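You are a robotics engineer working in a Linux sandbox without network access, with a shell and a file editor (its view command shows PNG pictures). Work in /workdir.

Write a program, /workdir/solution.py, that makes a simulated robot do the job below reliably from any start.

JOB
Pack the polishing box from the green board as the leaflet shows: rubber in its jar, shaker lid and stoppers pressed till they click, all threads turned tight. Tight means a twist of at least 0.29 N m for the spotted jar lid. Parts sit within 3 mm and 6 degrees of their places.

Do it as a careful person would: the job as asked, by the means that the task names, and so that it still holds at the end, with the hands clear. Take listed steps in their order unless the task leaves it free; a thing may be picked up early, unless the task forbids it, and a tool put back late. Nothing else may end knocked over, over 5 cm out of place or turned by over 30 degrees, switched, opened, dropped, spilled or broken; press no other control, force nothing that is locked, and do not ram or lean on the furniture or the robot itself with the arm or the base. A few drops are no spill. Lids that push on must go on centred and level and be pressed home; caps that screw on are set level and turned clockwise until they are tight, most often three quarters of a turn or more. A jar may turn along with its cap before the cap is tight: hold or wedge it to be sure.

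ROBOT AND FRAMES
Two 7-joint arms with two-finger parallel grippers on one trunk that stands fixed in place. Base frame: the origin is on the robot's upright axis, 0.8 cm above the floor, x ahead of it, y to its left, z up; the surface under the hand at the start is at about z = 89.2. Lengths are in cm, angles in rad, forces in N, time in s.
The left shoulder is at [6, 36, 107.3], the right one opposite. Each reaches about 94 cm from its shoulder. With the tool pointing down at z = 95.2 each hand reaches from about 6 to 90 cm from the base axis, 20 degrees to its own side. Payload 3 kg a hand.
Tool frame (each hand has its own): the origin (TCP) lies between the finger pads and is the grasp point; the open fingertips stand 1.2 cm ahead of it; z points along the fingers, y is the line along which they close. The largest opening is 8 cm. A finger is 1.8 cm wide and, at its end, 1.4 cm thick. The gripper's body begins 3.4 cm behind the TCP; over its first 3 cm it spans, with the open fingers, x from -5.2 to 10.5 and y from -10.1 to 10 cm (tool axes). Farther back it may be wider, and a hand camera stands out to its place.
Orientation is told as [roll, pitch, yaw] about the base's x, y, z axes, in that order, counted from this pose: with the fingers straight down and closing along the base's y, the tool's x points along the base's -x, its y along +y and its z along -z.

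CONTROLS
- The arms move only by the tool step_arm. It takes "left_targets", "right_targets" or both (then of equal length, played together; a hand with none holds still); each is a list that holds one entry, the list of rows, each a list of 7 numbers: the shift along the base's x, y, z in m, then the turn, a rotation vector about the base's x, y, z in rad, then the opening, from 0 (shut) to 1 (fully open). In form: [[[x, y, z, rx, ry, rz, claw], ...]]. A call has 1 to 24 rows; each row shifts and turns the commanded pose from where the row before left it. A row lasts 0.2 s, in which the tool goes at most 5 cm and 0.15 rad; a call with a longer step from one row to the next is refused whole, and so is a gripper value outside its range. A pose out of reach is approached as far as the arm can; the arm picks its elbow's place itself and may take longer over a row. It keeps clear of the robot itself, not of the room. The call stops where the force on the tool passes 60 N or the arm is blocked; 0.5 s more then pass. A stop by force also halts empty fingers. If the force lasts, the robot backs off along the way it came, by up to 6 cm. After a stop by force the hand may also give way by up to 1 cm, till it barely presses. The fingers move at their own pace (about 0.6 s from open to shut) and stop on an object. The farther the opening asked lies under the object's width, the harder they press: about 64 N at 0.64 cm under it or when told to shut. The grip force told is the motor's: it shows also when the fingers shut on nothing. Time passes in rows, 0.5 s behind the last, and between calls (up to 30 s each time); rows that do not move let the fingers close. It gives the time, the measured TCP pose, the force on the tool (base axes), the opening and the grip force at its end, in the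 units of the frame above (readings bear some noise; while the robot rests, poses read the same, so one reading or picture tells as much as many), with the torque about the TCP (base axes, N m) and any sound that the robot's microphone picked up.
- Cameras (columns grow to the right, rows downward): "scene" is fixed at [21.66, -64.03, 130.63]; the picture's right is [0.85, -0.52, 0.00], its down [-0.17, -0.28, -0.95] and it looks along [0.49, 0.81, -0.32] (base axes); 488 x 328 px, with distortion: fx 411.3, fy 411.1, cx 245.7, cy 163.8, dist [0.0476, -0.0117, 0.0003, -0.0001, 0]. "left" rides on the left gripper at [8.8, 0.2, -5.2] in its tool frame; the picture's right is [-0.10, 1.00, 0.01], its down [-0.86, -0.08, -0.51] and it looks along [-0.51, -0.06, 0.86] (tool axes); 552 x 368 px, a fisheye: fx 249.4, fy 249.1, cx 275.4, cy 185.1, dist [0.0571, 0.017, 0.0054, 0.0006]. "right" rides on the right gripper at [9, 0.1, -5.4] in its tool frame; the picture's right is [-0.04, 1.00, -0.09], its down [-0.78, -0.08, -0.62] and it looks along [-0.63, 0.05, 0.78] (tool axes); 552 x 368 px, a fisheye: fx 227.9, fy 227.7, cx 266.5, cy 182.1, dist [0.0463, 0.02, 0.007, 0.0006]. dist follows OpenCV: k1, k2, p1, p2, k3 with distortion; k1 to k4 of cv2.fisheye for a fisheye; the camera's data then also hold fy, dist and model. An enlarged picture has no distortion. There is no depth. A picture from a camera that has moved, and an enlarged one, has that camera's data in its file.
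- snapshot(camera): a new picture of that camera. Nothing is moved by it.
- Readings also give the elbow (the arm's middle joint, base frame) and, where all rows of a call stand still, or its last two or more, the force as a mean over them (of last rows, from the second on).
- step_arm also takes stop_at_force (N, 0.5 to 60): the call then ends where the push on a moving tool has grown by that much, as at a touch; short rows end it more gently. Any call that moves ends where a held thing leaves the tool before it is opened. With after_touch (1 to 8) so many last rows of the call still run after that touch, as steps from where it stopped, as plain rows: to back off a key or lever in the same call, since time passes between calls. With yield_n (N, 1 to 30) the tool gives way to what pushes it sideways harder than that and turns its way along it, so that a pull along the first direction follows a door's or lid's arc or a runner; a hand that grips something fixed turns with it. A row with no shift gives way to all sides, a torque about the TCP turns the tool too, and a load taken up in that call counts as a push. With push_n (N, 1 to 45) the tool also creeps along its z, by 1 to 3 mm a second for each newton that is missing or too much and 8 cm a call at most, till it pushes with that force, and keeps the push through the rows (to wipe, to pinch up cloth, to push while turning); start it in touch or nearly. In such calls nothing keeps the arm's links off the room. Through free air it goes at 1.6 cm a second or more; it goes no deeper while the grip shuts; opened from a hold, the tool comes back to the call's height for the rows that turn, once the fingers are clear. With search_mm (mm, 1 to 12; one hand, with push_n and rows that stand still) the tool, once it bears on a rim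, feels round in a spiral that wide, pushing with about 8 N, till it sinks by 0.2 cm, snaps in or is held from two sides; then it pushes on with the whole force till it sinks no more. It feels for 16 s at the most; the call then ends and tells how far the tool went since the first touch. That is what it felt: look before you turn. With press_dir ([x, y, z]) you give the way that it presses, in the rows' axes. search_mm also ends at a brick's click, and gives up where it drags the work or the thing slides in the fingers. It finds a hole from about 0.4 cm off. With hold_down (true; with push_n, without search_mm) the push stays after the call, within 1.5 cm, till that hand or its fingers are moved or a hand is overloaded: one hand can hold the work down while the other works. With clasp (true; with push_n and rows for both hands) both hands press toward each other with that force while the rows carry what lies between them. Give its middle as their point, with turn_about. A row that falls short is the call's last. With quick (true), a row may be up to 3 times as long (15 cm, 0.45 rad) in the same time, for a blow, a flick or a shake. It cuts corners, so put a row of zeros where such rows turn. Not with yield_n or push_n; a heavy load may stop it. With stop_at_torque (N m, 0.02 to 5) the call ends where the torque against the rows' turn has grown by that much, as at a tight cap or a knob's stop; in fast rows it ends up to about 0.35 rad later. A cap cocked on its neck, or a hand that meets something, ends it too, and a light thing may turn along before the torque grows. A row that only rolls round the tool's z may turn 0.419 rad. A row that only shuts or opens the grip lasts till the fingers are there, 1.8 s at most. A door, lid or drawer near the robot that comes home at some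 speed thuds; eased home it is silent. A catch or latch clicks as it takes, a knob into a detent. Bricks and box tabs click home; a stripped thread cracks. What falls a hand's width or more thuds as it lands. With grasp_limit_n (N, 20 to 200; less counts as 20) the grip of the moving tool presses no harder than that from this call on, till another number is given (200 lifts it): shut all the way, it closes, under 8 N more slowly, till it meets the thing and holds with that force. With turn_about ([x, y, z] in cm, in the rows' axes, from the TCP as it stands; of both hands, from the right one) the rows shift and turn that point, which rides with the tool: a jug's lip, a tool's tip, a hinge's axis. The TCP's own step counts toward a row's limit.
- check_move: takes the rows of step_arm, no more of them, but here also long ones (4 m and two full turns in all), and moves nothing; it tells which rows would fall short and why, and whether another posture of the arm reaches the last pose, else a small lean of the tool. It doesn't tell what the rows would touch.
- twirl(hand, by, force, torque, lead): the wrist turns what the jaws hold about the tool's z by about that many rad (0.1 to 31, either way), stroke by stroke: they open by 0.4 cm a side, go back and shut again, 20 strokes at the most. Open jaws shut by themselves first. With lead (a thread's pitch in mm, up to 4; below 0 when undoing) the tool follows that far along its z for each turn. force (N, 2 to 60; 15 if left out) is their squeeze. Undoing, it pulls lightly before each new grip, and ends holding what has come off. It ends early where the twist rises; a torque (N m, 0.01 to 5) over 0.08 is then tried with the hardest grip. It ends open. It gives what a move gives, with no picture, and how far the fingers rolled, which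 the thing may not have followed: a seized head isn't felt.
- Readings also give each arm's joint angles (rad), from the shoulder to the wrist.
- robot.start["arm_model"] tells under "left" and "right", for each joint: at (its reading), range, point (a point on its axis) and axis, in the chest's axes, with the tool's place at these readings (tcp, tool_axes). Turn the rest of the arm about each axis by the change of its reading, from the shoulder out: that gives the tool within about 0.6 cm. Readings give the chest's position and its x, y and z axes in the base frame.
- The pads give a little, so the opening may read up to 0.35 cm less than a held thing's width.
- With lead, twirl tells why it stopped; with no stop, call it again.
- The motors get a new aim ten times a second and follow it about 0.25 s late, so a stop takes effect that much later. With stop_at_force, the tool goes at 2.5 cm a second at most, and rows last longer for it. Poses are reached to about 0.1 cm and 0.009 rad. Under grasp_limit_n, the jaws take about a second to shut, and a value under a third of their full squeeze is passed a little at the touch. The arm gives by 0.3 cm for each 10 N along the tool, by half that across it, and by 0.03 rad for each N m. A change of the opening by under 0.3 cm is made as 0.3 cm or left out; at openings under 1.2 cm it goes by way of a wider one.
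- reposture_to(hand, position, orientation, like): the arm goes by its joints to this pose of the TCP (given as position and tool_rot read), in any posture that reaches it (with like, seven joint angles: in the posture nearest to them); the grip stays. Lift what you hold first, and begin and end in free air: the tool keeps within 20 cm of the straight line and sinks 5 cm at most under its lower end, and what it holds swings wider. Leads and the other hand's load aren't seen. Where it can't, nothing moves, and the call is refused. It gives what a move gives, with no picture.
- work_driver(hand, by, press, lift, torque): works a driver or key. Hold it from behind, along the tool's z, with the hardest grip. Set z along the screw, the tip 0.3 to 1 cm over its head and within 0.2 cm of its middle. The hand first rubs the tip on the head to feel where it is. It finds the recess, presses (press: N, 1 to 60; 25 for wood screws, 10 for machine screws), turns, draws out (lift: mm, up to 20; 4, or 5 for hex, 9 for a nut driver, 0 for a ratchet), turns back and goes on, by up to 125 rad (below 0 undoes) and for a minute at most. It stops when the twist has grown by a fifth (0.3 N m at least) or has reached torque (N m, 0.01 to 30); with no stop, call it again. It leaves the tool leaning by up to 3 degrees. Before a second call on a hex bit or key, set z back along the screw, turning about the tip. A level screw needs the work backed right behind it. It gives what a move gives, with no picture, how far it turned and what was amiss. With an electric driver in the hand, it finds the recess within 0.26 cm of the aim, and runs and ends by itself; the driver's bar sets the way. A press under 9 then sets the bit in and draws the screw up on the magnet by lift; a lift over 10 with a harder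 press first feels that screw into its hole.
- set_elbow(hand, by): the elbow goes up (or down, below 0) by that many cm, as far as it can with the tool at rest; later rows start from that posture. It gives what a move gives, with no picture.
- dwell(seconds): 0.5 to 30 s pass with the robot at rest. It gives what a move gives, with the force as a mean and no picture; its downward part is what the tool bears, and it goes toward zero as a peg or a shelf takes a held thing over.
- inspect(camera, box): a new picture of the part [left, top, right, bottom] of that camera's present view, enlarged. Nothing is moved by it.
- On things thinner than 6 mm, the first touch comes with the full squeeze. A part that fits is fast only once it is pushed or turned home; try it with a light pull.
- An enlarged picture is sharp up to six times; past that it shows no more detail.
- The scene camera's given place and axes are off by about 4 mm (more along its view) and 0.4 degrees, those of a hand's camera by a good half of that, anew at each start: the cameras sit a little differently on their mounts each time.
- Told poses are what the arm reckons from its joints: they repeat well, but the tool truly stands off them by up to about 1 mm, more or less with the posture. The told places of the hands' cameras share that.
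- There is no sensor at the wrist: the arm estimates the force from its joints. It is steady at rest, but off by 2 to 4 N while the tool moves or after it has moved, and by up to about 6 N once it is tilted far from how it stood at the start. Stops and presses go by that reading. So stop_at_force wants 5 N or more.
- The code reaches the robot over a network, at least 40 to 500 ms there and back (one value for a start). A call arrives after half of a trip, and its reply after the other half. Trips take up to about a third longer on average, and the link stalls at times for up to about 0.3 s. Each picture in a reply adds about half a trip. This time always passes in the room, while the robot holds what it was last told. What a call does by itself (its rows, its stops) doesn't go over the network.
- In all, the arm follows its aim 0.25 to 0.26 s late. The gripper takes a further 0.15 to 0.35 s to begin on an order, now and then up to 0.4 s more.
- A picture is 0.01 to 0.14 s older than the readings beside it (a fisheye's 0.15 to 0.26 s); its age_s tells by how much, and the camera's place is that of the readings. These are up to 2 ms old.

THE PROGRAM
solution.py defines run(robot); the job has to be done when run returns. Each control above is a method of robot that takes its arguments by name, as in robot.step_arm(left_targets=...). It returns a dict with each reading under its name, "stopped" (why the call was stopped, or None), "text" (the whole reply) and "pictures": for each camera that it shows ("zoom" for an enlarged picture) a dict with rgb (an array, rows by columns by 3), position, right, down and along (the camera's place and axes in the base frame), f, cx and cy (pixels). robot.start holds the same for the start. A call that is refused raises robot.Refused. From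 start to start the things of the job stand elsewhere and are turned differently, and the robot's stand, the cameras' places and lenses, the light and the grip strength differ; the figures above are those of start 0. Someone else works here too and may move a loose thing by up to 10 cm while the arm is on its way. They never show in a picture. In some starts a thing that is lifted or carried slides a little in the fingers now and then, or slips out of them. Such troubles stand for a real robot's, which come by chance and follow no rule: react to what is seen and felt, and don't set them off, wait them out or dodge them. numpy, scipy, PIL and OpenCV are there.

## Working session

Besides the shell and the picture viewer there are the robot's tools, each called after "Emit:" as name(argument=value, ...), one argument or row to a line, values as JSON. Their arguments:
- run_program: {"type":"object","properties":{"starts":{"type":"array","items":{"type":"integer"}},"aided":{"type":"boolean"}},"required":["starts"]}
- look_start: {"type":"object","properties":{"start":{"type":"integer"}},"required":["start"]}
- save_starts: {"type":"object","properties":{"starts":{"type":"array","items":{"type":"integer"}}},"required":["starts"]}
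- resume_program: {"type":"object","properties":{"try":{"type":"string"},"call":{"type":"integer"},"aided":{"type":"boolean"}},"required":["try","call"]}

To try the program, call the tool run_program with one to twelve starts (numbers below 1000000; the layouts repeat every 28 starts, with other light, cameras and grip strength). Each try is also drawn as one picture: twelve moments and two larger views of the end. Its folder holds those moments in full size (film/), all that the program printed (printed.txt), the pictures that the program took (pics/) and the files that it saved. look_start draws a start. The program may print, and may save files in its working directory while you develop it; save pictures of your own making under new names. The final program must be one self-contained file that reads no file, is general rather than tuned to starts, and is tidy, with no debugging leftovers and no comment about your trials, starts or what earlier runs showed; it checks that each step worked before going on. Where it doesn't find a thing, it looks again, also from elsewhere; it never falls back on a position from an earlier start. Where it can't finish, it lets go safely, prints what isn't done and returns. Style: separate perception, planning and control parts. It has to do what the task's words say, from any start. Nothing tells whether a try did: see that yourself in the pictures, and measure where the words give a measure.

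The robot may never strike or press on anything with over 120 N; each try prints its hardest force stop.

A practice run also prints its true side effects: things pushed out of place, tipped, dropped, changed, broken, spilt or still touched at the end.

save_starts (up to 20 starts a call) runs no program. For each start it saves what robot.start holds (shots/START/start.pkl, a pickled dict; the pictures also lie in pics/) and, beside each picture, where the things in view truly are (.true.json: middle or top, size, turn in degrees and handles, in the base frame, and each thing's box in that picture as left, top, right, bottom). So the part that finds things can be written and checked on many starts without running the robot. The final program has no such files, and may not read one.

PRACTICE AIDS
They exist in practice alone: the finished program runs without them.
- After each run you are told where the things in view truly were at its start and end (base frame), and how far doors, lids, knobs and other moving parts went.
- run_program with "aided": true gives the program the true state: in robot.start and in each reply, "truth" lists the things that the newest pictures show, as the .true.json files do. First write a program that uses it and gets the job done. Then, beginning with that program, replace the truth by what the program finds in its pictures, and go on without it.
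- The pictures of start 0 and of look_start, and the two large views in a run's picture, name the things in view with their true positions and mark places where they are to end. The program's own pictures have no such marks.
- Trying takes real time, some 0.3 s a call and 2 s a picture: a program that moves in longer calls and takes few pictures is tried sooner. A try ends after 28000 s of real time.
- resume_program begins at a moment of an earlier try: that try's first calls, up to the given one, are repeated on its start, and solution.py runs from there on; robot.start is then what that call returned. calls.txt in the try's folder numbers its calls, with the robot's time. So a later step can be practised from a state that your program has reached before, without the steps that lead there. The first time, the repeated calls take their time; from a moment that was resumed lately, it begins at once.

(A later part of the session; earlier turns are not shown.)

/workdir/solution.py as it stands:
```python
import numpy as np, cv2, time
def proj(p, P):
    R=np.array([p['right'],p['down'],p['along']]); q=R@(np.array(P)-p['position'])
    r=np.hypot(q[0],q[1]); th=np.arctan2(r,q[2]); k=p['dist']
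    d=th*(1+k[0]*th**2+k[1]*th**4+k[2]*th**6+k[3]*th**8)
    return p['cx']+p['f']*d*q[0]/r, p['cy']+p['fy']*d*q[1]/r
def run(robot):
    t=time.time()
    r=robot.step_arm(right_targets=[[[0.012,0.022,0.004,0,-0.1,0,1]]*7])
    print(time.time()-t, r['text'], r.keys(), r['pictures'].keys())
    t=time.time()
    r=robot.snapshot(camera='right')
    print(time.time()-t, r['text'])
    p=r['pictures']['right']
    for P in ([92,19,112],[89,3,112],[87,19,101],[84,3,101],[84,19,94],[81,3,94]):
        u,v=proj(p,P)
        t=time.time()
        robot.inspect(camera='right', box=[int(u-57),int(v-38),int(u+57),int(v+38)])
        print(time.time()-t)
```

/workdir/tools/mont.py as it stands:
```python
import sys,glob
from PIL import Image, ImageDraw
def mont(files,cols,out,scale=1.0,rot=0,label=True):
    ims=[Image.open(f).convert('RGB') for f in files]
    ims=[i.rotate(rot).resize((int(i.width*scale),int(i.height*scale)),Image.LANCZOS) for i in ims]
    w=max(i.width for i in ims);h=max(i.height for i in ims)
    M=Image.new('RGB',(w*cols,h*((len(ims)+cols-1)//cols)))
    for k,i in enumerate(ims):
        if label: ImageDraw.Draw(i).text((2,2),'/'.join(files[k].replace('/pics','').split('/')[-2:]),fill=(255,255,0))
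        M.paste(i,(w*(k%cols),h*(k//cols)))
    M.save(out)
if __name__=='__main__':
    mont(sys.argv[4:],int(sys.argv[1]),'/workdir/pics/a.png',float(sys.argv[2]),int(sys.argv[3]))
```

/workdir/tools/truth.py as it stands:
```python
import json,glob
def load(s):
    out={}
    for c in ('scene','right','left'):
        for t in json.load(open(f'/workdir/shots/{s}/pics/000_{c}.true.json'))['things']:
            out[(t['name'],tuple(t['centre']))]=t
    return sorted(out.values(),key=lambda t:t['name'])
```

View /workdir/pics/a.png

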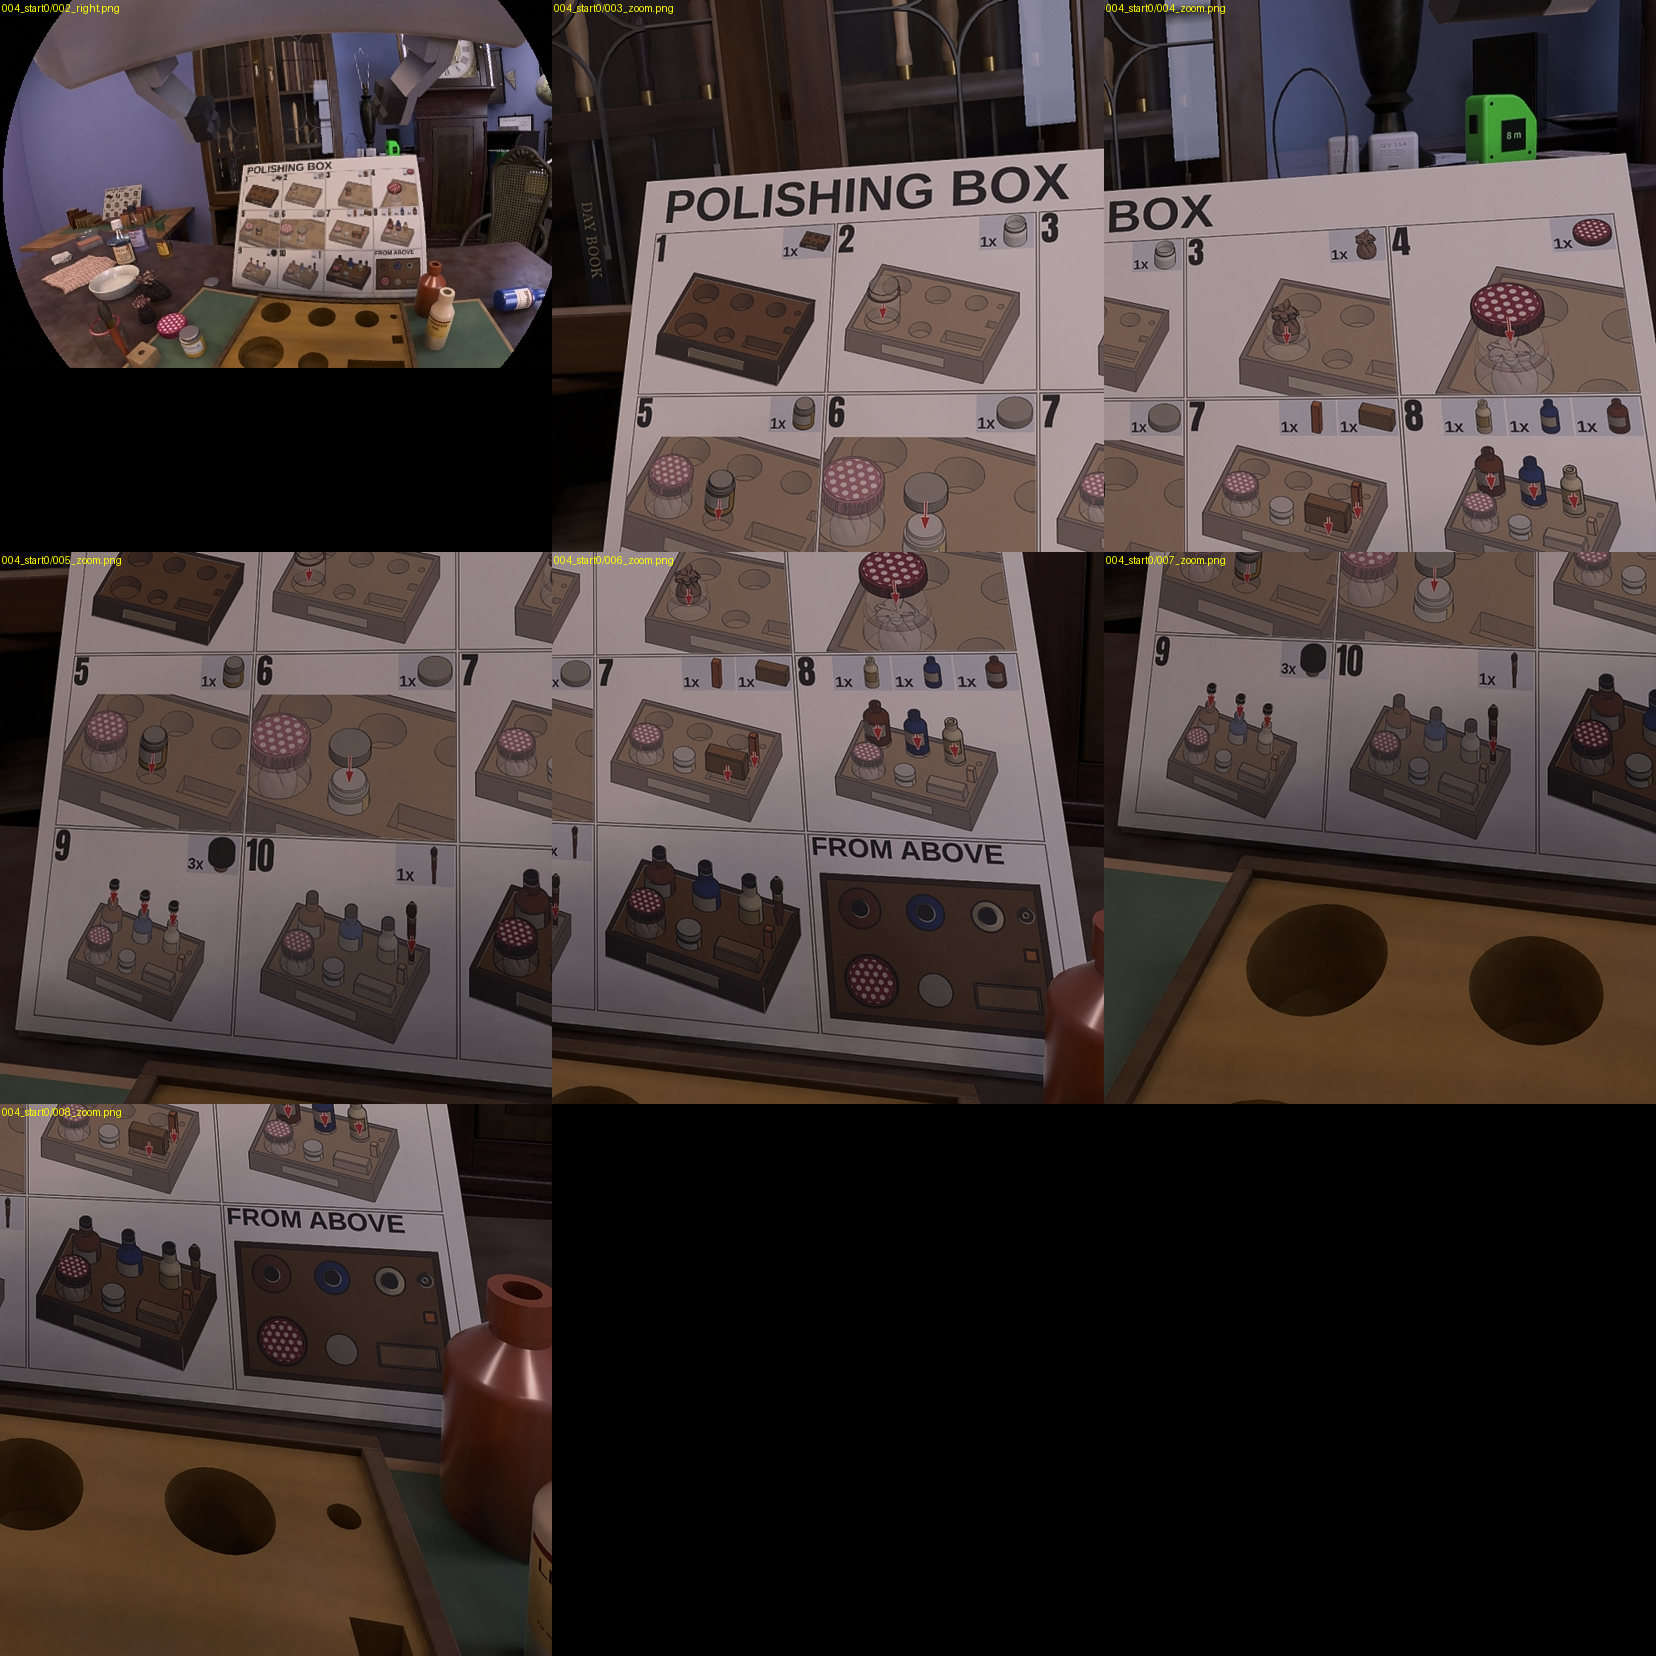

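```bash
cd /workdir; python3 tools/mont.py 4 1 0 $(for s in $(seq 1 16); do echo shots/$s/pics/000_scene.png; done)
```

```text
(no output)
```

View /workdir/pics/a.png

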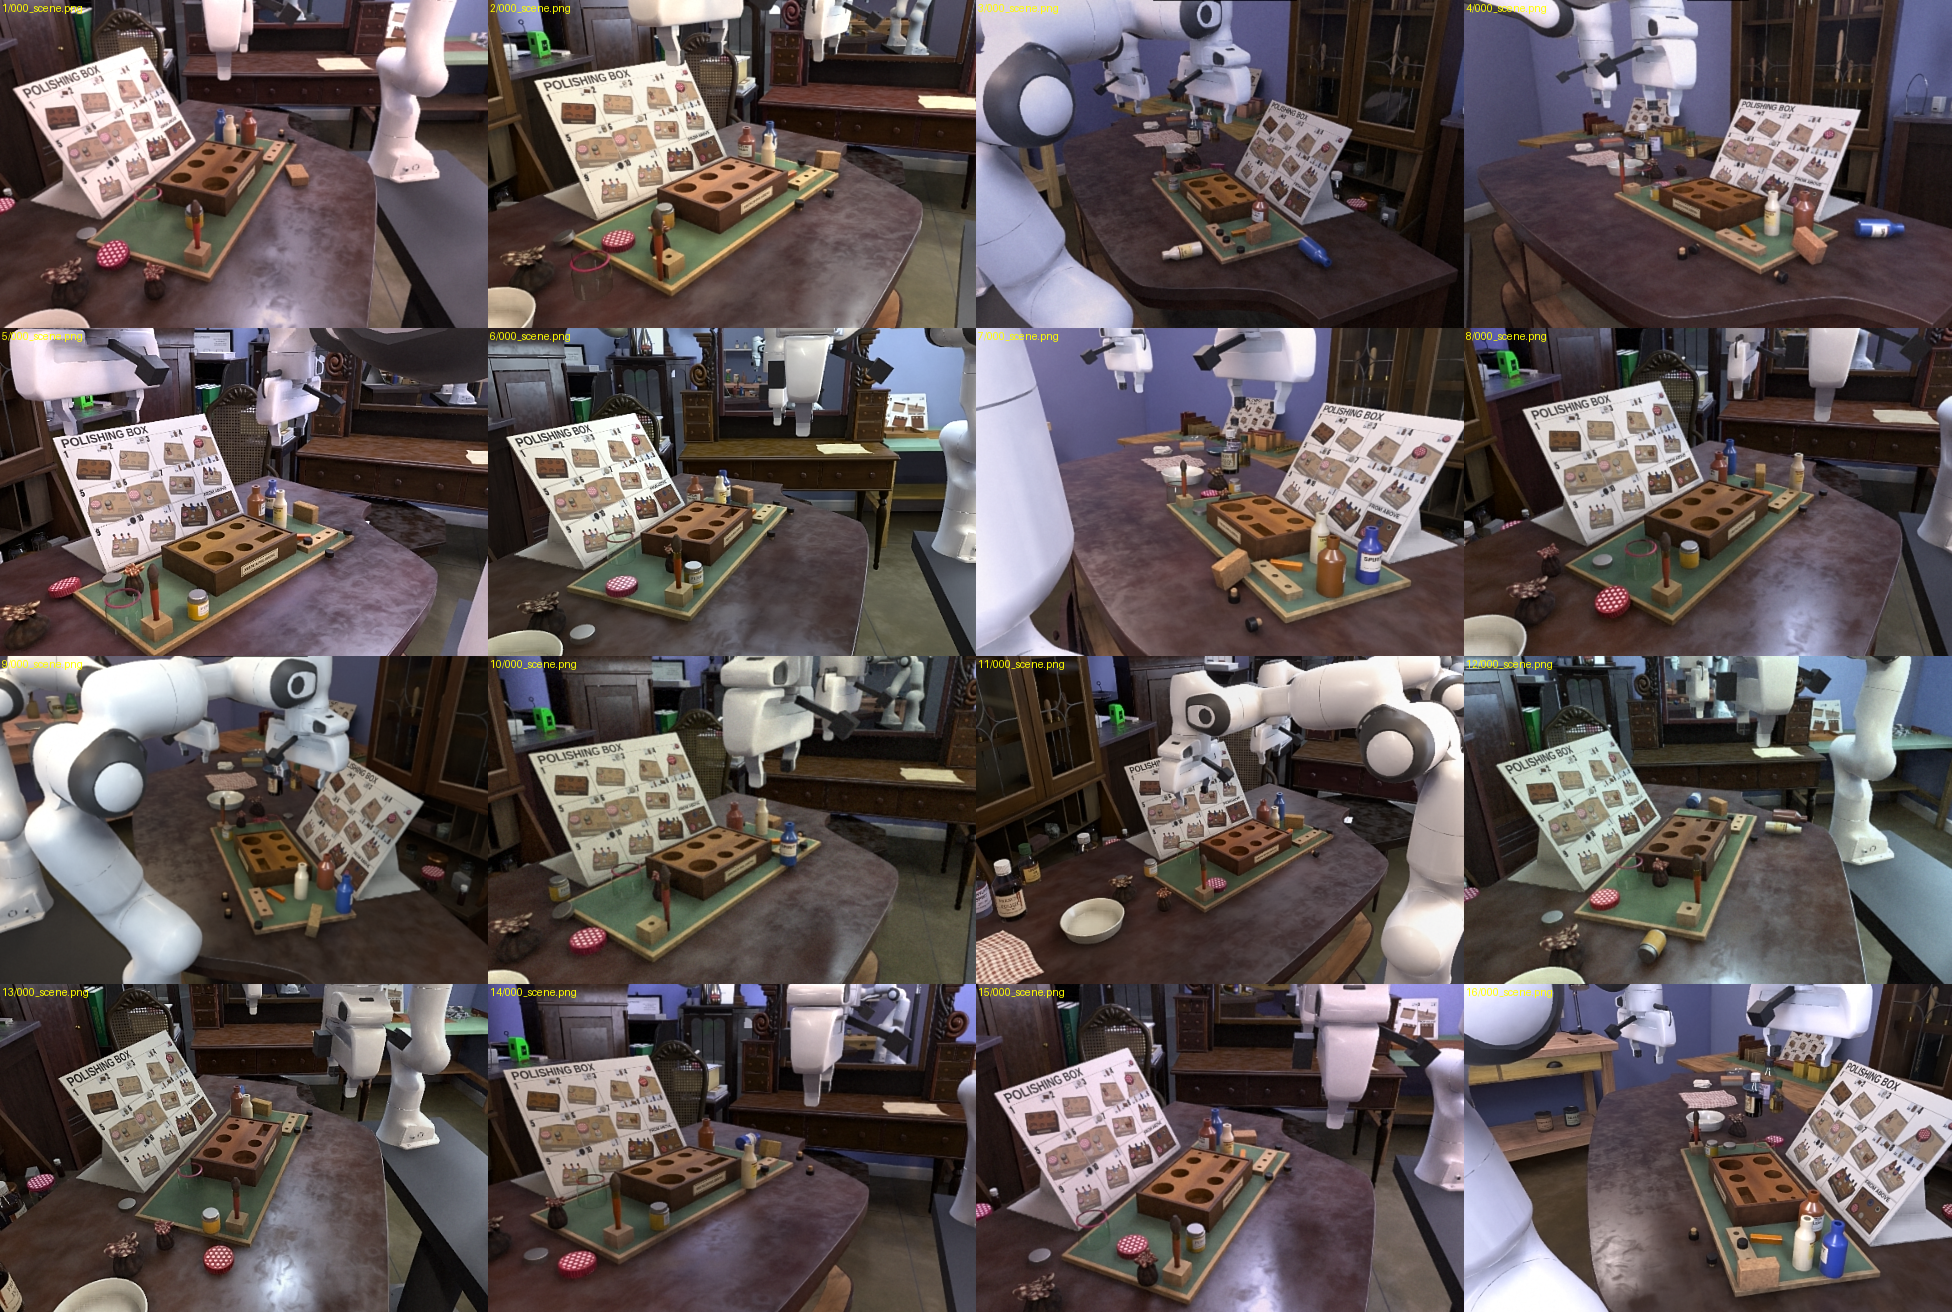

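```bash
cd /workdir; cat > tools/plotlay.py <<'E'
import sys; sys.path.insert(0,'tools')
from truth import load
import numpy as np, pickle
AB={'stone polish bottle':'P','stone spirit bottle':'S','stone oil bottle':'O','small rubber jar':'J','small polishing rubber':'R','pumice shaker':'K','short polish brush':'B','shellac stick':'st','small cork block':'bl','cork stopper':'c','spotted jar lid':'L','shaker lid':'l'}
for s in range(28):
    T=load(s)
    b=[t for t in T if t['name']=='fitted polishing box']
    d=pickle.load(open(f'shots/{s}/start.pkl','rb'))
    if not b: print(s,'nobox',[ (t['name'],t['centre']) for t in T if 'board' in t['name']]); continue
    b=b[0]
    a=np.radians(b['yaw']); R=np.array([[np.cos(a),np.sin(a)],[-np.sin(a),np.cos(a)]])
    z0=b['foot_top_z'][0]
    o=f"{s} box{b['centre'][0]:.0f},{b['centre'][1]:.0f} y{b['yaw']:.0f} z{z0}|"
    for n,ab in AB.items():
        for t in T:
            if t['name']==n:
                q=R@(np.array(t['centre'][:2])-b['centre'][:2])
                o+=f" {ab}{q[0]:.0f},{q[1]:.0f}"+(f"^{t['tilt']}" if t['tilt'] and ab!='st' else '')
    print(o)
E
python3 tools/plotlay.py; python3 -c "import matplotlib; print(matplotlib.__version__)"; pip list 2>/dev/null | head -50; which gcc g++ cc
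```

```text
0 box68,15 y-104 z90.4| P17,11 S37,11^90 O17,4 J-35,-8 R-35,0 K-19,-3 B-28,-10 st20,-5 bl33,-10^90 c25,-5 c16,-14 c25,-14^60 L-27,-1 l-29,16
1 box63,-1 y-114 z90.2| P25,1 S22,8 O18,4 J-17,7 R-35,-6 K-17,-4 B-25,-9 st17,-5 bl11,-17^90 c28,-11 c35,-6^180 c33,8^180 L-31,6^17 l-27,15
2 box64,-0 y-100 z90.6| P21,9 S28,7 O19,1 J-35,-2 R-23,-4 K-16,2 B-28,-10 st18,-5 bl31,-9^14 c27,-4 c17,-16^92 c8,-14 L-25,4 l-29,14^21
3 box68,-3 y-107 z91.9| P18,4 S37,9^90 O22,-20^90 J-20,-1 R-34,-1 K-15,-9 B-26,-9 st20,-2 bl24,-0 c23,-9 c19,-9 c29,-8 L-29,13^15 l-33,-9
4 nobox []
5 box57,-10 y-101 z90.8| P19,10 S25,10 O20,3 J-28,-3 R-21,4 K-18,-10 B-26,-9 st18,-4 bl29,1 c15,-9 c27,-12 c16,-14 L-29,16^13 l-22,11
6 box75,9 y-102 z91.6| P16,10 S25,6 O19,4 J-16,10 R-16,-2 K-20,-9 B-25,-9 st18,-5 bl29,1 c26,-14 c8,-14 c31,-9 L-26,3 l-39,1
7 box62,8 y-100 z90.8| P26,-2 S25,6 O16,3 J-33,-9 R-18,-1 K-32,9 B-26,-9 st16,-4 bl15,-15^15 c28,-18^92 c9,-14 c20,-17^180 L-32,1 l-18,-7
8 box65,6 y-110 z91.0| P18,9 S29,13 O29,-8 J-22,-0 R-31,14 K-15,-6 B-25,-9 st20,-2 bl27,2 c21,3 c31,-14 c19,-14 L-31,-2^14 l-25,8
9 box57,-20 y-120 z92.2| P15,11 S26,11 O19,3 J-20,7 R-27,-2 K-19,-9 B-25,-9 st17,-4 bl31,1^16 c13,-16^180 c21,-17^180 c29,-12 L-30,6^22 l-32,17
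10 box69,22 y-97 z90.9| P17,7 S13,-13 O24,3 J-19,6 R-16,-1 K-27,17 B-23,-10 st20,-3 bl33,7^90 c21,-12 c24,9 c28,-7^92 L-32,-1 l-30,10^26
11 box61,5 y-103 z90.4| P18,9 S26,8 O15,2 J-17,9 R-35,-4 K-29,10 B-25,-9 st18,-2 bl24,0 c28,-12 c14,-16^92 c27,-7 L-20,-8 l-36,15
12 box63,-14 y-117 z91.1| P27,-23^90 S37,10^90 O20,-21^90 J-17,7 R-16,1 K-34,-6^93 B-23,-10 st19,-2 bl28,-0 c12,-15 c21,-6 c17,11 L-25,9 l-31,16
13 box67,-5 y-114 z90.5| P22,9 S37,14^90 O17,4 J-17,6 R-33,3 K-28,-4 B-25,-9 st18,-4 bl26,2 c30,-13 c21,-15 c15,-12 L-34,-8 l-26,17
14 box74,11 y-106 z91.4| P21,9 S37,6^90 O8,-13 J-19,8 R-28,5 K-18,-10 B-26,-9 st16,-2 bl31,-5^17 c27,-19^180 c17,-12 c35,-12^180 L-33,-8 l-36,-1
15 box74,14 y-106 z91.0| P19,7 S26,8 O18,1 J-23,10 R-28,-4 K-17,-8 B-25,-9 st20,-2 bl33,2^90 c30,-9 c12,-13 c20,-15 L-23,2 l-30,17
16 box62,-19 y-120 z92.1| P17,6 S27,5 O25,1 J-16,8 R-33,-8 K-22,-5 B-25,-9 st17,-3 bl28,-9 c21,-15 c20,-9 c12,-16^180 L-30,16 l-27,1
17 box60,-7 y-108 z90.7| P20,8 S28,9 O8,-12 J-18,9 R-25,-0 K-24,-5 B-25,-9 st20,-2 bl33,4^90 c14,-12 c26,-0 c30,-14 L-31,8^14 l-36,-2
18 box61,1 y-105 z90.7| P17,9 S29,13 O19,2 J-18,6 R-25,-0 K-17,-8 B-25,-9 st18,-5 bl27,-3 c15,-15^92 c33,-10^180 c25,-20^60 L-30,17 l-26,6
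19 box66,2 y-109 z91.9| P23,10 S37,10^90 O17,4 J-18,10 R-16,-4 K-30,15 B-26,-9 st16,-5 bl27,-5 c21,-15 c16,-15^92 c28,-14 L-27,4 l-35,-6
20 box61,18 y-97 z90.9| P20,3 S27,6 O28,-12 J-19,6 R-26,5 K-35,-4 B-26,-9 st17,-4 bl28,-7 c15,-9 c18,-18^180 c23,13 L-27,-2 l-37,16
21 box62,-11 y-120 z90.7| P16,10 S25,7 O19,4 J-20,8 R-19,-6 K-35,-4 B-26,-9 st17,-3 bl28,2 c15,-12 c32,-10^92 c27,-15 L-25,-1 l-27,14^33
22 box68,3 y-107 z91.4| P16,11 S28,9 O18,-21^90 J-18,6 R-25,-3 K-18,-7 B-25,-9 st20,-4 bl29,-1 c30,-14 c32,-8^92 c11,-12 L-33,14 l-39,-1
23 box62,1 y-104 z92.0| P20,10 S24,13 O15,1 J-19,7 R-30,16 K-21,-0 B-25,-9 st16,-4 bl33,-6^90 c13,-13 c29,-13 c30,10 L-31,8^16 l-37,-6
24 box66,1 y-100 z90.8| P19,11 S24,13 O16,3 J-19,8 R-32,10 K-20,-3 B-25,-9 st16,-2 bl28,1 c24,-2 c20,-14 c30,-14 L-35,-2 l-26,-3
25 box71,1 y-108 z90.3| P28,-0 S10,-12 O23,-14 J-17,8 R-34,-3 K-17,-7 B-23,-9 st20,-2 bl31,-8^14 c30,10 c16,6 c26,15 L-25,0 l-26,12
26 box64,13 y-103 z90.5| P28,-12 S21,10 O28,1 J-19,7 R-29,16 K-33,-6 B-25,-9 st20,-3 bl26,13 c9,-15 c14,-12 c21,-15^60 L-18,-4 l-25,11
27 box71,15 y-101 z91.1| P17,11 S26,11 O15,3 J-35,-1 R-18,-6 K-21,9 B-24,-11 st20,-3 bl28,3 c27,-12 c31,-5^60 c27,-2 L-30,16 l-28,2Traceback (most recent call last):
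  File "<string>", line 1, in <module>
    import matplotlib; print(matplotlib.__version__)
    ^^^^^^^^^^^^^^^^^
ModuleNotFoundError: No module named 'matplotlib'
which: no gcc in (/usr/local/sbin:/usr/local/bin:/usr/sbin:/usr/bin:/sbin:/bin)
which: no g++ in (/usr/local/sbin:/usr/local/bin:/usr/sbin:/usr/bin:/sbin:/bin)
which: no cc in (/usr/local/sbin:/usr/local/bin:/usr/sbin:/usr/bin:/sbin:/bin)
```

Emit:
save_starts(
  starts=[28,29,32,40,56,60,1012,100000],
)

```text
shots/28: start.pkl, pics/000_scene.true.json, pics/000_right.true.json, pics/000_left.true.json
shots/29: start.pkl, pics/000_scene.true.json, pics/000_right.true.json, pics/000_left.true.json
shots/32: start.pkl, pics/000_scene.true.json, pics/000_right.true.json, pics/000_left.true.json
shots/40: start.pkl, pics/000_scene.true.json, pics/000_right.true.json, pics/000_left.true.json
shots/56: start.pkl, pics/000_scene.true.json, pics/000_right.true.json, pics/000_left.true.json
shots/60: start.pkl, pics/000_scene.true.json, pics/000_right.true.json, pics/000_left.true.json
shots/1012: start.pkl, pics/000_scene.true.json, pics/000_right.true.json, pics/000_left.true.json
shots/100000: start.pkl, pics/000_scene.true.json, pics/000_right.true.json, pics/000_left.true.json
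```

```bash
cd /workdir; sed -i 's/for s in range(28):/for s in map(int,sys.argv[1:]):/' tools/plotlay.py; python3 tools/plotlay.py 0 28 56 1 29 32 60 1012 12 40 100000; python3 -c "
import pickle
for s in list(range(28))+[28,56,29]:
    d=pickle.load(open(f'shots/{s}/start.pkl','rb'))
    p=d['pictures']
    print(s,d['left_position'],d['right_position'],d['right_tool_rot'][2],p['scene']['position'].round(),p['scene']['rgb'].shape[:2],[(p[c]['f'],p[c]['rgb'].shape[1],p[c].get('model','')[:1]) for c in ('left','right')])
"
```

```text
0 box68,15 y-104 z90.4| P17,11 S37,11^90 O17,4 J-35,-8 R-35,0 K-19,-3 B-28,-10 st20,-5 bl33,-10^90 c25,-5 c16,-14 c25,-14^60 L-27,-1 l-29,16
28 box68,15 y-104 z90.4| P17,11 S36,11^90 O17,4 J-35,-8 R-35,0 K-19,-3 B-28,-10 st20,-5 bl33,-10^90 c25,-5 c16,-14 c25,-15^92 L-27,-1 l-29,16
56 box68,15 y-104 z90.4| P17,11 S36,11^90 O17,4 J-35,-8 R-35,0 K-19,-3 B-28,-10 st20,-5 bl33,-10^90 c25,-5 c16,-14 c25,-17^180 L-27,-1 l-29,16
1 box63,-1 y-114 z90.2| P25,1 S22,8 O18,4 J-17,7 R-35,-6 K-17,-4 B-25,-9 st17,-5 bl11,-17^90 c28,-11 c35,-6^180 c33,8^180 L-31,6^17 l-27,15
29 box63,-1 y-114 z90.2| P25,1 S22,8 O18,4 J-17,7 R-35,-6 K-17,-4 B-25,-9 st17,-5 bl11,-17^90 c28,-11 c35,-6^180 c35,8^180 L-31,6^17 l-26,16
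32 box72,-10 y-79 z90.7| P25,6 S35,20^90 O20,1 J-35,1 R-35,16^88 K-16,-6 B-28,-10 st17,-4 bl31,-1^17 c15,-17^180 c31,-12^92 c20,-15^180 L-24,0 l-24,10
60 box72,-10 y-79 z90.7| P25,6 S34,20^90 O20,1 J-35,1 R-35,16^88 K-16,-6 B-28,-10 st17,-4 bl31,-1^15 c15,-16^180 c34,-11^180 c20,-14^180 L-24,0 l-24,10
1012 box72,-10 y-79 z90.7| P25,6 S35,20^90 O20,1 J-35,1 R-35,16^88 K-16,-6 B-28,-10 st17,-4 bl31,-1^17 c15,-17^180 c33,-12^180 c20,-15^180 L-24,0 l-24,10
12 box63,-14 y-117 z91.1| P27,-23^90 S37,10^90 O20,-21^90 J-17,7 R-16,1 K-34,-6^93 B-23,-10 st19,-2 bl28,-0 c12,-15 c21,-6 c17,11 L-25,9 l-31,16
40 box63,-14 y-117 z91.1| P27,-20^90 S37,10^90 O21,-21^90 J-17,7 R-16,1 K-34,-6^93 B-23,-10 st19,-2 bl28,-0 c12,-15 c21,-6 c17,11 L-25,9 l-31,16
100000 box63,-14 y-117 z91.1| P27,-21^90 S38,10^90 O20,-21^90 J-17,7 R-16,1 K-34,-5^93 B-23,-10 st19,-1 bl28,-0 c12,-15 c21,-6 c16,11 L-25,9 l-31,16
0 [39.58, 40.31, 125.04] [48.53, 0.45, 119.41] 0.0 [ 22. -64. 131.] (328, 488) [(249.4, 552, 'f'), (227.9, 552, 'f')]
1 [60.33, 21.86, 124.88] [55.98, -21.55, 119.03] 0.002 [ 60.  82. 140.] (328, 488) [(233.3, 552, 'f'), (233.7, 552, 'f')]
2 [52.27, 27.59, 126.23] [48.79, -18.02, 120.93] -0.002 [ 21.  76. 133.] (328, 488) [(234.4, 552, 'f'), (238.9, 552, 'f')]
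3 [56.63, 26.81, 119.24] [47.44, -23.88, 127.96] 0.0 [-15. -96. 152.] (328, 488) [(223.4, 552, 'f'), (254.1, 552, 'f')]
4 [52.45, 18.37, 117.19] [51.31, -27.43, 120.37] -0.002 [ 24. -94. 128.] (328, 488) [(225.3, 552, 'f'), (229.7, 552, 'f')]
5 [56.35, 20.96, 125.87] [48.72, -17.82, 117.73] -0.002 [  9.  61. 136.] (328, 488) [(231.1, 552, 'f'), (226.5, 552, 'f')]
6 [51.16, 36.37, 123.35] [59.66, -13.24, 117.18] 0.0 [ 49.  99. 132.] (328, 488) [(245.6, 552, 'f'), (242.2, 552, 'f')]
7 [48.89, 44.93, 121.14] [48.22, -5.57, 121.44] -0.002 [  5. -59. 128.] (328, 488) [(252.0, 552, 'f'), (244.2, 552, 'f')]
8 [43.92, 28.91, 124.42] [62.24, -16.52, 116.88] 0.0 [ 44.  88. 137.] (328, 488) [(243.8, 552, 'f'), (251.5, 552, 'f')]
9 [54.62, 9.81, 119.79] [46.27, -39.51, 126.96] 0.0 [-29. -98. 160.] (328, 488) [(243.9, 552, 'f'), (220.8, 552, 'f')]
10 [45.09, 41.75, 120.53] [48.3, 4.42, 121.08] 0.0 [ 21.  92. 133.] (328, 488) [(246.9, 552, 'f'), (233.2, 552, 'f')]
11 [61.9, 30.48, 118.0] [63.08, -12.06, 116.51] -0.002 [  1. 112. 158.] (328, 488) [(249.7, 552, 'f'), (242.5, 552, 'f')]
12 [56.67, 15.48, 125.49] [56.49, -38.35, 122.32] 0.005 [ 74.  71. 135.] (328, 488) [(243.9, 552, 'f'), (240.2, 552, 'f')]
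13 [50.33, 17.71, 119.95] [61.71, -29.37, 123.63] 0.002 [ 72.  76. 144.] (328, 488) [(227.2, 552, 'f'), (234.9, 552, 'f')]
14 [41.48, 32.89, 118.68] [47.84, -8.12, 121.88] -0.002 [ 33.  94. 129.] (328, 488) [(234.4, 552, 'f'), (244.6, 552, 'f')]
15 [51.41, 43.13, 124.21] [52.65, -8.93, 122.87] 0.0 [ 58.  97. 143.] (328, 488) [(247.5, 552, 'f'), (254.3, 552, 'f')]
16 [57.67, 15.56, 119.22] [52.58, -34.34, 128.1] 0.0 [ -3. -75. 142.] (328, 488) [(243.2, 552, 'f'), (233.5, 552, 'f')]
17 [49.65, 21.85, 119.65] [62.8, -24.36, 124.41] 0.0 [ -16. -107.  133.] (328, 488) [(247.8, 552, 'f'), (239.8, 552, 'f')]
18 [53.25, 34.55, 124.75] [50.35, -19.0, 117.94] -0.001 [ 21.  81. 129.] (328, 488) [(226.6, 552, 'f'), (244.6, 552, 'f')]
19 [52.37, 26.51, 128.17] [63.88, -20.23, 121.18] 0.0 [ 34.  83. 134.] (328, 488) [(230.3, 552, 'f'), (234.9, 552, 'f')]
20 [39.75, 43.7, 119.32] [48.53, -0.02, 122.13] 0.0 [ -6. 125. 133.] (328, 488) [(232.7, 552, 'f'), (251.5, 552, 'f')]
21 [52.5, 22.93, 122.88] [60.1, -25.82, 119.46] 0.0 [ 32.  71. 130.] (328, 488) [(255.2, 552, 'f'), (233.0, 552, 'f')]
22 [51.32, 34.65, 124.85] [62.62, -23.58, 122.04] 0.0 [ 18.  85. 128.] (328, 488) [(245.1, 552, 'f'), (253.5, 552, 'f')]
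23 [54.33, 34.91, 124.67] [64.65, -22.95, 124.2] 0.0 [  5. -65. 126.] (328, 488) [(242.5, 552, 'f'), (238.4, 552, 'f')]
24 [57.45, 33.81, 118.61] [65.14, -22.53, 120.41] 0.0 [ 11. -64. 126.] (328, 488) [(239.5, 552, 'f'), (240.3, 552, 'f')]
25 [53.93, 24.1, 120.83] [52.74, -26.22, 116.25] -0.002 [ 19. -67. 129.] (328, 488) [(246.1, 552, 'f'), (252.1, 552, 'f')]
26 [45.99, 35.62, 120.65] [53.73, -2.1, 122.9] 0.0 [ 14. 122. 151.] (328, 488) [(230.0, 552, 'f'), (218.0, 552, 'f')]
27 [37.61, 36.51, 126.02] [64.97, -13.69, 119.98] 0.0 [ 23.  95. 131.] (328, 488) [(237.8, 552, 'f'), (241.2, 552, 'f')]
28 [45.87, 46.88, 124.37] [56.06, -4.1, 121.6] 0.002 [ 44. 102. 128.] (328, 488) [(239.6, 552, 'f'), (236.1, 552, 'f')]
56 [41.85, 35.36, 119.61] [52.78, 0.46, 120.95] 0.0 [ 28.  91. 145.] (328, 488) [(241.1, 552, 'f'), (227.6, 552, 'f')]
29 [59.64, 28.27, 120.8] [60.35, -18.23, 119.89] 0.0 [ 63.  85. 125.] (328, 488) [(229.2, 552, 'f'), (240.5, 552, 'f')]
```

```bash
cd /workdir; python3 -c "
import sys; sys.path.insert(0,'tools')
from truth import load
import numpy as np
L=['small rubber jar','small polishing rubber','pumice shaker','short polish brush','spotted jar lid','shaker lid']
for s in range(28):
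    o=''
    for t in load(s):
        if 'box' in t['name'] or 'board' in t['name'] or 'check' in t['name']: continue
        c=np.array(t['centre'][:2]); r=np.linalg.norm(c-([6,36] if t['name'] in L else [6,-36]))
        if r>80: o+=f\" {'_'.join(t['name'].split()[-2:])}={r:.0f}\"+('^' if t['tilt']>45 else '')
    b=[t for t in load(s if s!=4 else 32) if 'box' in t['name']][0]
    a=np.radians(b['yaw']); R=np.array([[np.cos(a),-np.sin(a)],[np.sin(a),np.cos(a)]])
    h=[np.array(b['centre'][:2])+R@p for p in ([-7.5,4.5],[6,4.5],[10,4.5])]
    print(s,'holesR',[int(np.linalg.norm(p-[6,-36])) for p in h],'L',[int(np.linalg.norm(p-[6,36])) for p in h],o)
"
```

```text
0 holesR [89, 78, 75] L [70, 71, 72]  shaker_lid=85
1 holesR [76, 65, 62] L [71, 73, 74]  shaker_lid=84
2 holesR [76, 67, 65] L [69, 74, 76] 
3 holesR [78, 69, 66] L [75, 79, 80]  jar_lid=84
4 holesR [76, 74, 73] L [78, 87, 90]  polish_dish=97 spirit_bottle=92^
5 holesR [66, 58, 56] L [69, 75, 77] 
6 holesR [91, 81, 79] L [77, 79, 80]  rubber_jar=84 polish_bottle=81
7 holesR [79, 69, 67] L [64, 68, 69] 
8 holesR [80, 69, 66] L [70, 71, 72]  polishing_rubber=83
9 holesR [62, 52, 50] L [78, 82, 83]  shaker_lid=90
10 holesR [94, 84, 81] L [68, 69, 70]  pumice_shaker=84
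11 holesR [77, 67, 65] L [66, 69, 70]  leaflet=88
12 holesR [70, 60, 57] L [78, 81, 82]  leaflet=81 shaker_lid=90 rubber_jar=80 jar_lid=82
13 holesR [77, 67, 64] L [77, 79, 80]  shaker_lid=91
14 holesR [91, 81, 78] L [76, 77, 78]  polishing_rubber=80 rubber_jar=81
15 holesR [93, 82, 79] L [76, 76, 76]  shaker_lid=93 rubber_jar=84
16 holesR [66, 57, 54] L [81, 84, 85]  polish_dish=98 rubber_jar=84 jar_lid=92
17 holesR [70, 61, 58] L [71, 75, 77]  leaflet=82
18 holesR [75, 65, 62] L [67, 71, 72] 
19 holesR [79, 69, 66] L [72, 75, 76]  leaflet=89 pumice_shaker=85
20 holesR [85, 75, 72] L [61, 63, 64] 
21 holesR [70, 59, 56] L [76, 78, 79]  shaker_lid=87 rubber_jar=80
22 holesR [81, 71, 69] L [73, 76, 77]  jar_lid=86
23 holesR [75, 66, 63] L [68, 72, 73]  leaflet=86
24 holesR [78, 70, 68] L [71, 75, 77] 
25 holesR [83, 73, 70] L [76, 79, 80]  shaker_lid=86 rubber_jar=80
26 holesR [84, 74, 71] L [65, 67, 68]  polishing_rubber=80
27 holesR [91, 81, 78] L [72, 73, 74]  jar_lid=87
```

```bash
cd /workdir; mkdir -p exp; cat > exp/base.py <<'E'
import numpy as np, cv2, time, pickle
from scipy.spatial.transform import Rotation as Rot
DOWN=np.diag([-1.,1,-1])
def unit(v): v=np.asarray(v,float); return v/np.linalg.norm(v)
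def rotv(v): return Rot.from_rotvec(v).as_matrix()
def yawR(a): return rotv([0,0,a])@DOWN
class Rb:
    def __init__(s,robot):
        s.r=robot; s.last=robot.start; s.open={h:min(1,robot.start[h+'_grip_width']/8) for h in('left','right')}
        s.mount={}; s.lens={}; s.shots=[]
        for h in ('left','right'):
            p=robot.start.get('pictures',{}).get(h) or robot.snapshot(camera=h)['pictures'][h]
            P,R=s.pose(h); A=np.array([p['right'],p['down'],p['along']]).T
            s.mount[h]=(R.T@(p['position']-P),R.T@A); s.lens[h]=p
        s.truth={}
    def pose(s,h): return np.array(s.last[h+'_position']),Rot.from_euler('xyz',s.last[h+'_tool_rot']).as_matrix()@DOWN
    def rows(s,h,P,R,o,step=4,turn=.14):
        P0,R0=s.pose(h); P=P0 if P is None else np.array(P,float); R=R0 if R is None else R
        w=Rot.from_matrix(R@R0.T).as_rotvec(); d=P-P0
        n=int(max(1,np.ceil(np.linalg.norm(d)/step),np.ceil(np.linalg.norm(w)/turn)))
        return [[*map(float,d/n/100),*map(float,w/n),o]]*n
    def move(s,h,P=None,R=None,o=None,step=4,turn=.14,still=0,**k):
        if o is not None: s.open[h]=o/8
        rows=s.rows(h,P,R,s.open[h],step,turn)+[[0]*6+[s.open[h]]]*still
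        for i in range(0,len(rows),24):
            s.last=s.r.step_arm(**{h+'_targets':[rows[i:i+24]]},**k)
            if s.last['stopped']: break
        return s.last
    def pix(s,h,X):
        P,R=s.pose(h); c,A=s.mount[h]; p=s.lens[h]
        q=(np.atleast_2d(X)-(P+R@c))@(R@A)
        r=np.hypot(q[:,0],q[:,1]); th=np.arctan2(r,q[:,2]); k=p['dist']
        d=th*(1+k[0]*th**2+k[1]*th**4+k[2]*th**6+k[3]*th**8)
        return np.c_[p['cx']+p['f']*d*q[:,0]/r, p['cy']+p['fy']*d*q[:,1]/r]
    def zoom(s,h,X,rad,tag=''):
        P,R=s.pose(h); c,A=s.mount[h]
        u,v=s.pix(h,X)[0]; w=s.lens[h]['f']*np.arctan(rad/np.linalg.norm(X-(P+R@c)))
        box=[max(0,int(u-w)),max(0,int(v-w)),min(552,int(u+w)),min(368,int(v+w))]
        r=s.r.inspect(camera=h,box=box); p=r['pictures']['zoom']; p.update(hand=h,box=box,tag=tag,tool=(P,R),truth=r.get('truth'))
        s.shots.append(p); return p
    def snap(s,h,tag=''):
        r=s.r.snapshot(camera=h); p=r['pictures'][h]; p.update(hand=h,tag=tag,tool=s.pose(h) if h!='scene' else None,truth=r.get('truth')); s.shots.append(p); return p
    def cam_to(s,h,C,R,**k):
        return s.move(h,np.array(C)-R@s.mount[h][0],R,**k)
    def save(s): pickle.dump(s.shots,open('shots.pkl','wb'))
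def pitch(a,y=0): return rotv([0,0,y])@rotv([0,-a,0])@DOWN
E
cat exp/base.py - > solution.py <<'E'
def run(robot):
    b=Rb(robot); A=np.array; t=time.time()
    box=A([68.5,14.6,95])
    b.cam_to('right',[60,14,126],pitch(-.25,-.24)); b.zoom('right',box,15,'box')
    b.cam_to('right',[48,0,118],pitch(0,.3)); b.zoom('right',box,15,'box')
    b.cam_to('right',[62,3,118],pitch(-.3,0)); b.zoom('right',A([69,4,95]),6,'holes')
    b.cam_to('right',[48,-8,118],pitch(0,0))
    for n,X,r in (('rack',[56,-3,91],8),('spirit',[70.4,-23.6,91.2],7),('two',[71,-4,96],8),('block',[50,-11,90],8)): b.zoom('right',A(X),r,n)
    b.cam_to('right',[28,-8,112],pitch(.5,0)); b.cam_to('right',[28,-8,96],pitch(.5,0))
    for n,X,r in (('stop',[51.1,2.3,90.3],3),('stop2',[48.5,-5.9,90.2],3),('two',[71,-4,95],7),('spirit',[70.4,-23.6,91.2],7),('box',box,15)): b.zoom('right',A(X),r,n)
    b.cam_to('right',[28,-8,115],pitch(.5,0))
    b.move('right',[45,-25,120],DOWN)
    b.cam_to('left',[58,22,126],pitch(-.25,-.24)); b.zoom('left',box,15,'box')
    b.cam_to('left',[54,42,118],pitch(0,0)); b.zoom('left',box,15,'box')
    for n,X,r in (('jar',[68,48,95],8),('rubber',[77,48,92],8),('lid',[72,37,92],6),('slid',[90.7,38.5,89.8],6)): b.zoom('left',A(X),r,n)
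    b.cam_to('left',[42,44,115],pitch(.5,0)); b.cam_to('left',[42,44,96],pitch(.5,0))
    for n,X,r in (('jar',[68.9,51,92.6],5),('rubber',[77,48,92],5),('lid',[72,37,92],6),('brush',[65.4,44.1,96.6],7)): b.zoom('left',A(X),r,n)
    b.save(); print(time.time()-t)
E
```

```text
(no output)
```

Emit:
run_program(
  starts=[0],
  aided=true,
)

```text
start 0: the program ran to its end; ended at 33 s after 34 calls; force stops 0; side effects: none; picture: runs/006_start0/film.png
truly, at the start (base frame, cm): stone polish bottle middle [74.8, -4.9, 95.3], turned 53.0 degrees; stone spirit bottle middle [70.4, -23.6, 91.2], turned 167.0 degrees; stone oil bottle middle [67.9, -2.6, 95.3], turned -139.0 degrees; small rubber jar middle [68.9, 51.0, 92.6], turned -79.0 degrees; small polishing rubber middle [77.0, 48.2, 92.0], turned -172.0 degrees; pumice shaker middle [69.9, 34.2, 92.6], turned -74.0 degrees; short polish brush middle [65.4, 44.1, 96.6], turned 174.0 degrees; shellac stick middle [58.8, -3.2, 91.1], turned 131.0 degrees; small cork block middle [50.7, -15.3, 90.5], turned 18.0 degrees; cork stopper middle [57.9, -8.5, 91.5], turned -40.0 degrees; cork stopper middle [51.1, 2.3, 90.3], turned 140.0 degrees; cork stopper middle [48.5, -5.9, 90.2], turned 2.0 degrees; spotted jar lid middle [74.4, 40.7, 91.1], turned 110.0 degrees; shaker lid middle [90.7, 38.5, 89.8], turned 155.0 degrees; fitted polishing box middle [68.5, 14.6, 92.9], turned -104.0 degrees; baize work board middle [68.7, 14.6, 91.1], turned -104.0 degrees
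truly, at the end (base frame, cm): stone polish bottle middle [74.8, -4.9, 95.3], turned 53.0 degrees; stone spirit bottle middle [70.4, -23.6, 91.2], turned 167.0 degrees; stone oil bottle middle [67.9, -2.6, 95.3], turned -139.0 degrees; small rubber jar middle [68.9, 51.0, 92.6], turned -79.0 degrees; small polishing rubber middle [77.0, 48.2, 92.0], turned -172.0 degrees; pumice shaker middle [69.9, 34.2, 92.6], turned -74.0 degrees; short polish brush middle [65.4, 44.1, 96.6], turned 174.0 degrees; shellac stick middle [58.8, -3.2, 91.1], turned 131.0 degrees; small cork block middle [50.7, -15.3, 90.5], turned 18.0 degrees; cork stopper middle [57.9, -8.5, 91.5], turned -40.0 degrees; cork stopper middle [51.1, 2.3, 90.3], turned 140.0 degrees; cork stopper middle [48.5, -5.9, 90.2], turned 2.0 degrees; spotted jar lid middle [74.4, 40.7, 91.1], turned 110.0 degrees; shaker lid middle [90.7, 38.5, 89.8], turned 155.0 degrees; fitted polishing box middle [68.5, 14.6, 92.9], turned -104.0 degrees; checked polishing rubber middle [84.8, 51.0, 91.5]
36.634921073913574
```

```bash
cd /workdir; ls runs/006_start0; python3 -c "
import pickle
S=pickle.load(open('runs/006_start0/shots.pkl','rb'))
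for i,p in enumerate(S): print(i,p['tag'],p['box'],p['rgb'].shape[:2],p['f'],p['cx'],p['cy'])
"; python3 tools/mont.py 4 0.9 180 $(ls runs/006_start0/pics/*zoom.png | head -12); cp pics/a.png pics/b.png;  python3 tools/mont.py 4 0.9 180 $(ls runs/006_start0/pics/*zoom.png | tail -10)
```

```text
calls.txt
film
film.png
pics
printed.txt
shots.pkl
solution.py
0 box [210, 69, 396, 256] (552, 552) 575.1 159.7 339.6
1 box [215, 112, 404, 300] (552, 552) 562.2 139.7 198.5
2 holes [208, 124, 314, 230] (552, 552) 1145.2 305.3 303.3
3 rack [227, 28, 351, 153] (552, 552) 808.6 177.1 655.9
4 spirit [117, 153, 200, 236] (552, 552) 1198.6 910.4 199.0
5 two [230, 153, 342, 265] (552, 552) 1053.7 176.5 139.7
6 block [155, 0, 280, 107] (552, 552) 770.6 496.4 813.0
7 stop [326, 179, 378, 231] (552, 552) 2059.2 -545.9 50.3
8 stop2 [249, 174, 312, 237] (552, 552) 1944.4 152.2 69.4
9 two [248, 227, 321, 300] (552, 552) 1489.1 145.1 -297.5
10 spirit [145, 216, 215, 285] (552, 552) 1426.3 881.0 -206.3
11 box [311, 177, 453, 319] (552, 552) 588.2 -116.4 38.4
12 box [151, 102, 360, 312] (552, 552) 574.7 333.5 212.3
13 box [0, 112, 180, 297] (552, 552) 409.5 715.3 221.4
14 jar [274, 111, 416, 252] (552, 552) 863.5 4.7 290.6
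15 rubber [281, 171, 393, 283] (552, 552) 1097.6 -24.8 68.5
16 lid [206, 157, 298, 250] (552, 552) 1426.3 416.7 165.2
17 slid [245, 247, 310, 312] (552, 552) 1848.0 258.9 -467.3
18 jar [318, 235, 405, 323] (552, 552) 1222.9 -207.2 -250.0
19 rubber [291, 251, 360, 321] (552, 552) 1601.6 -81.1 -432.8
20 lid [190, 238, 285, 333] (552, 552) 1185.4 483.4 -255.0
21 brush [227, 252, 372, 368] (552, 552) 782.9 179.7 -184.4
```

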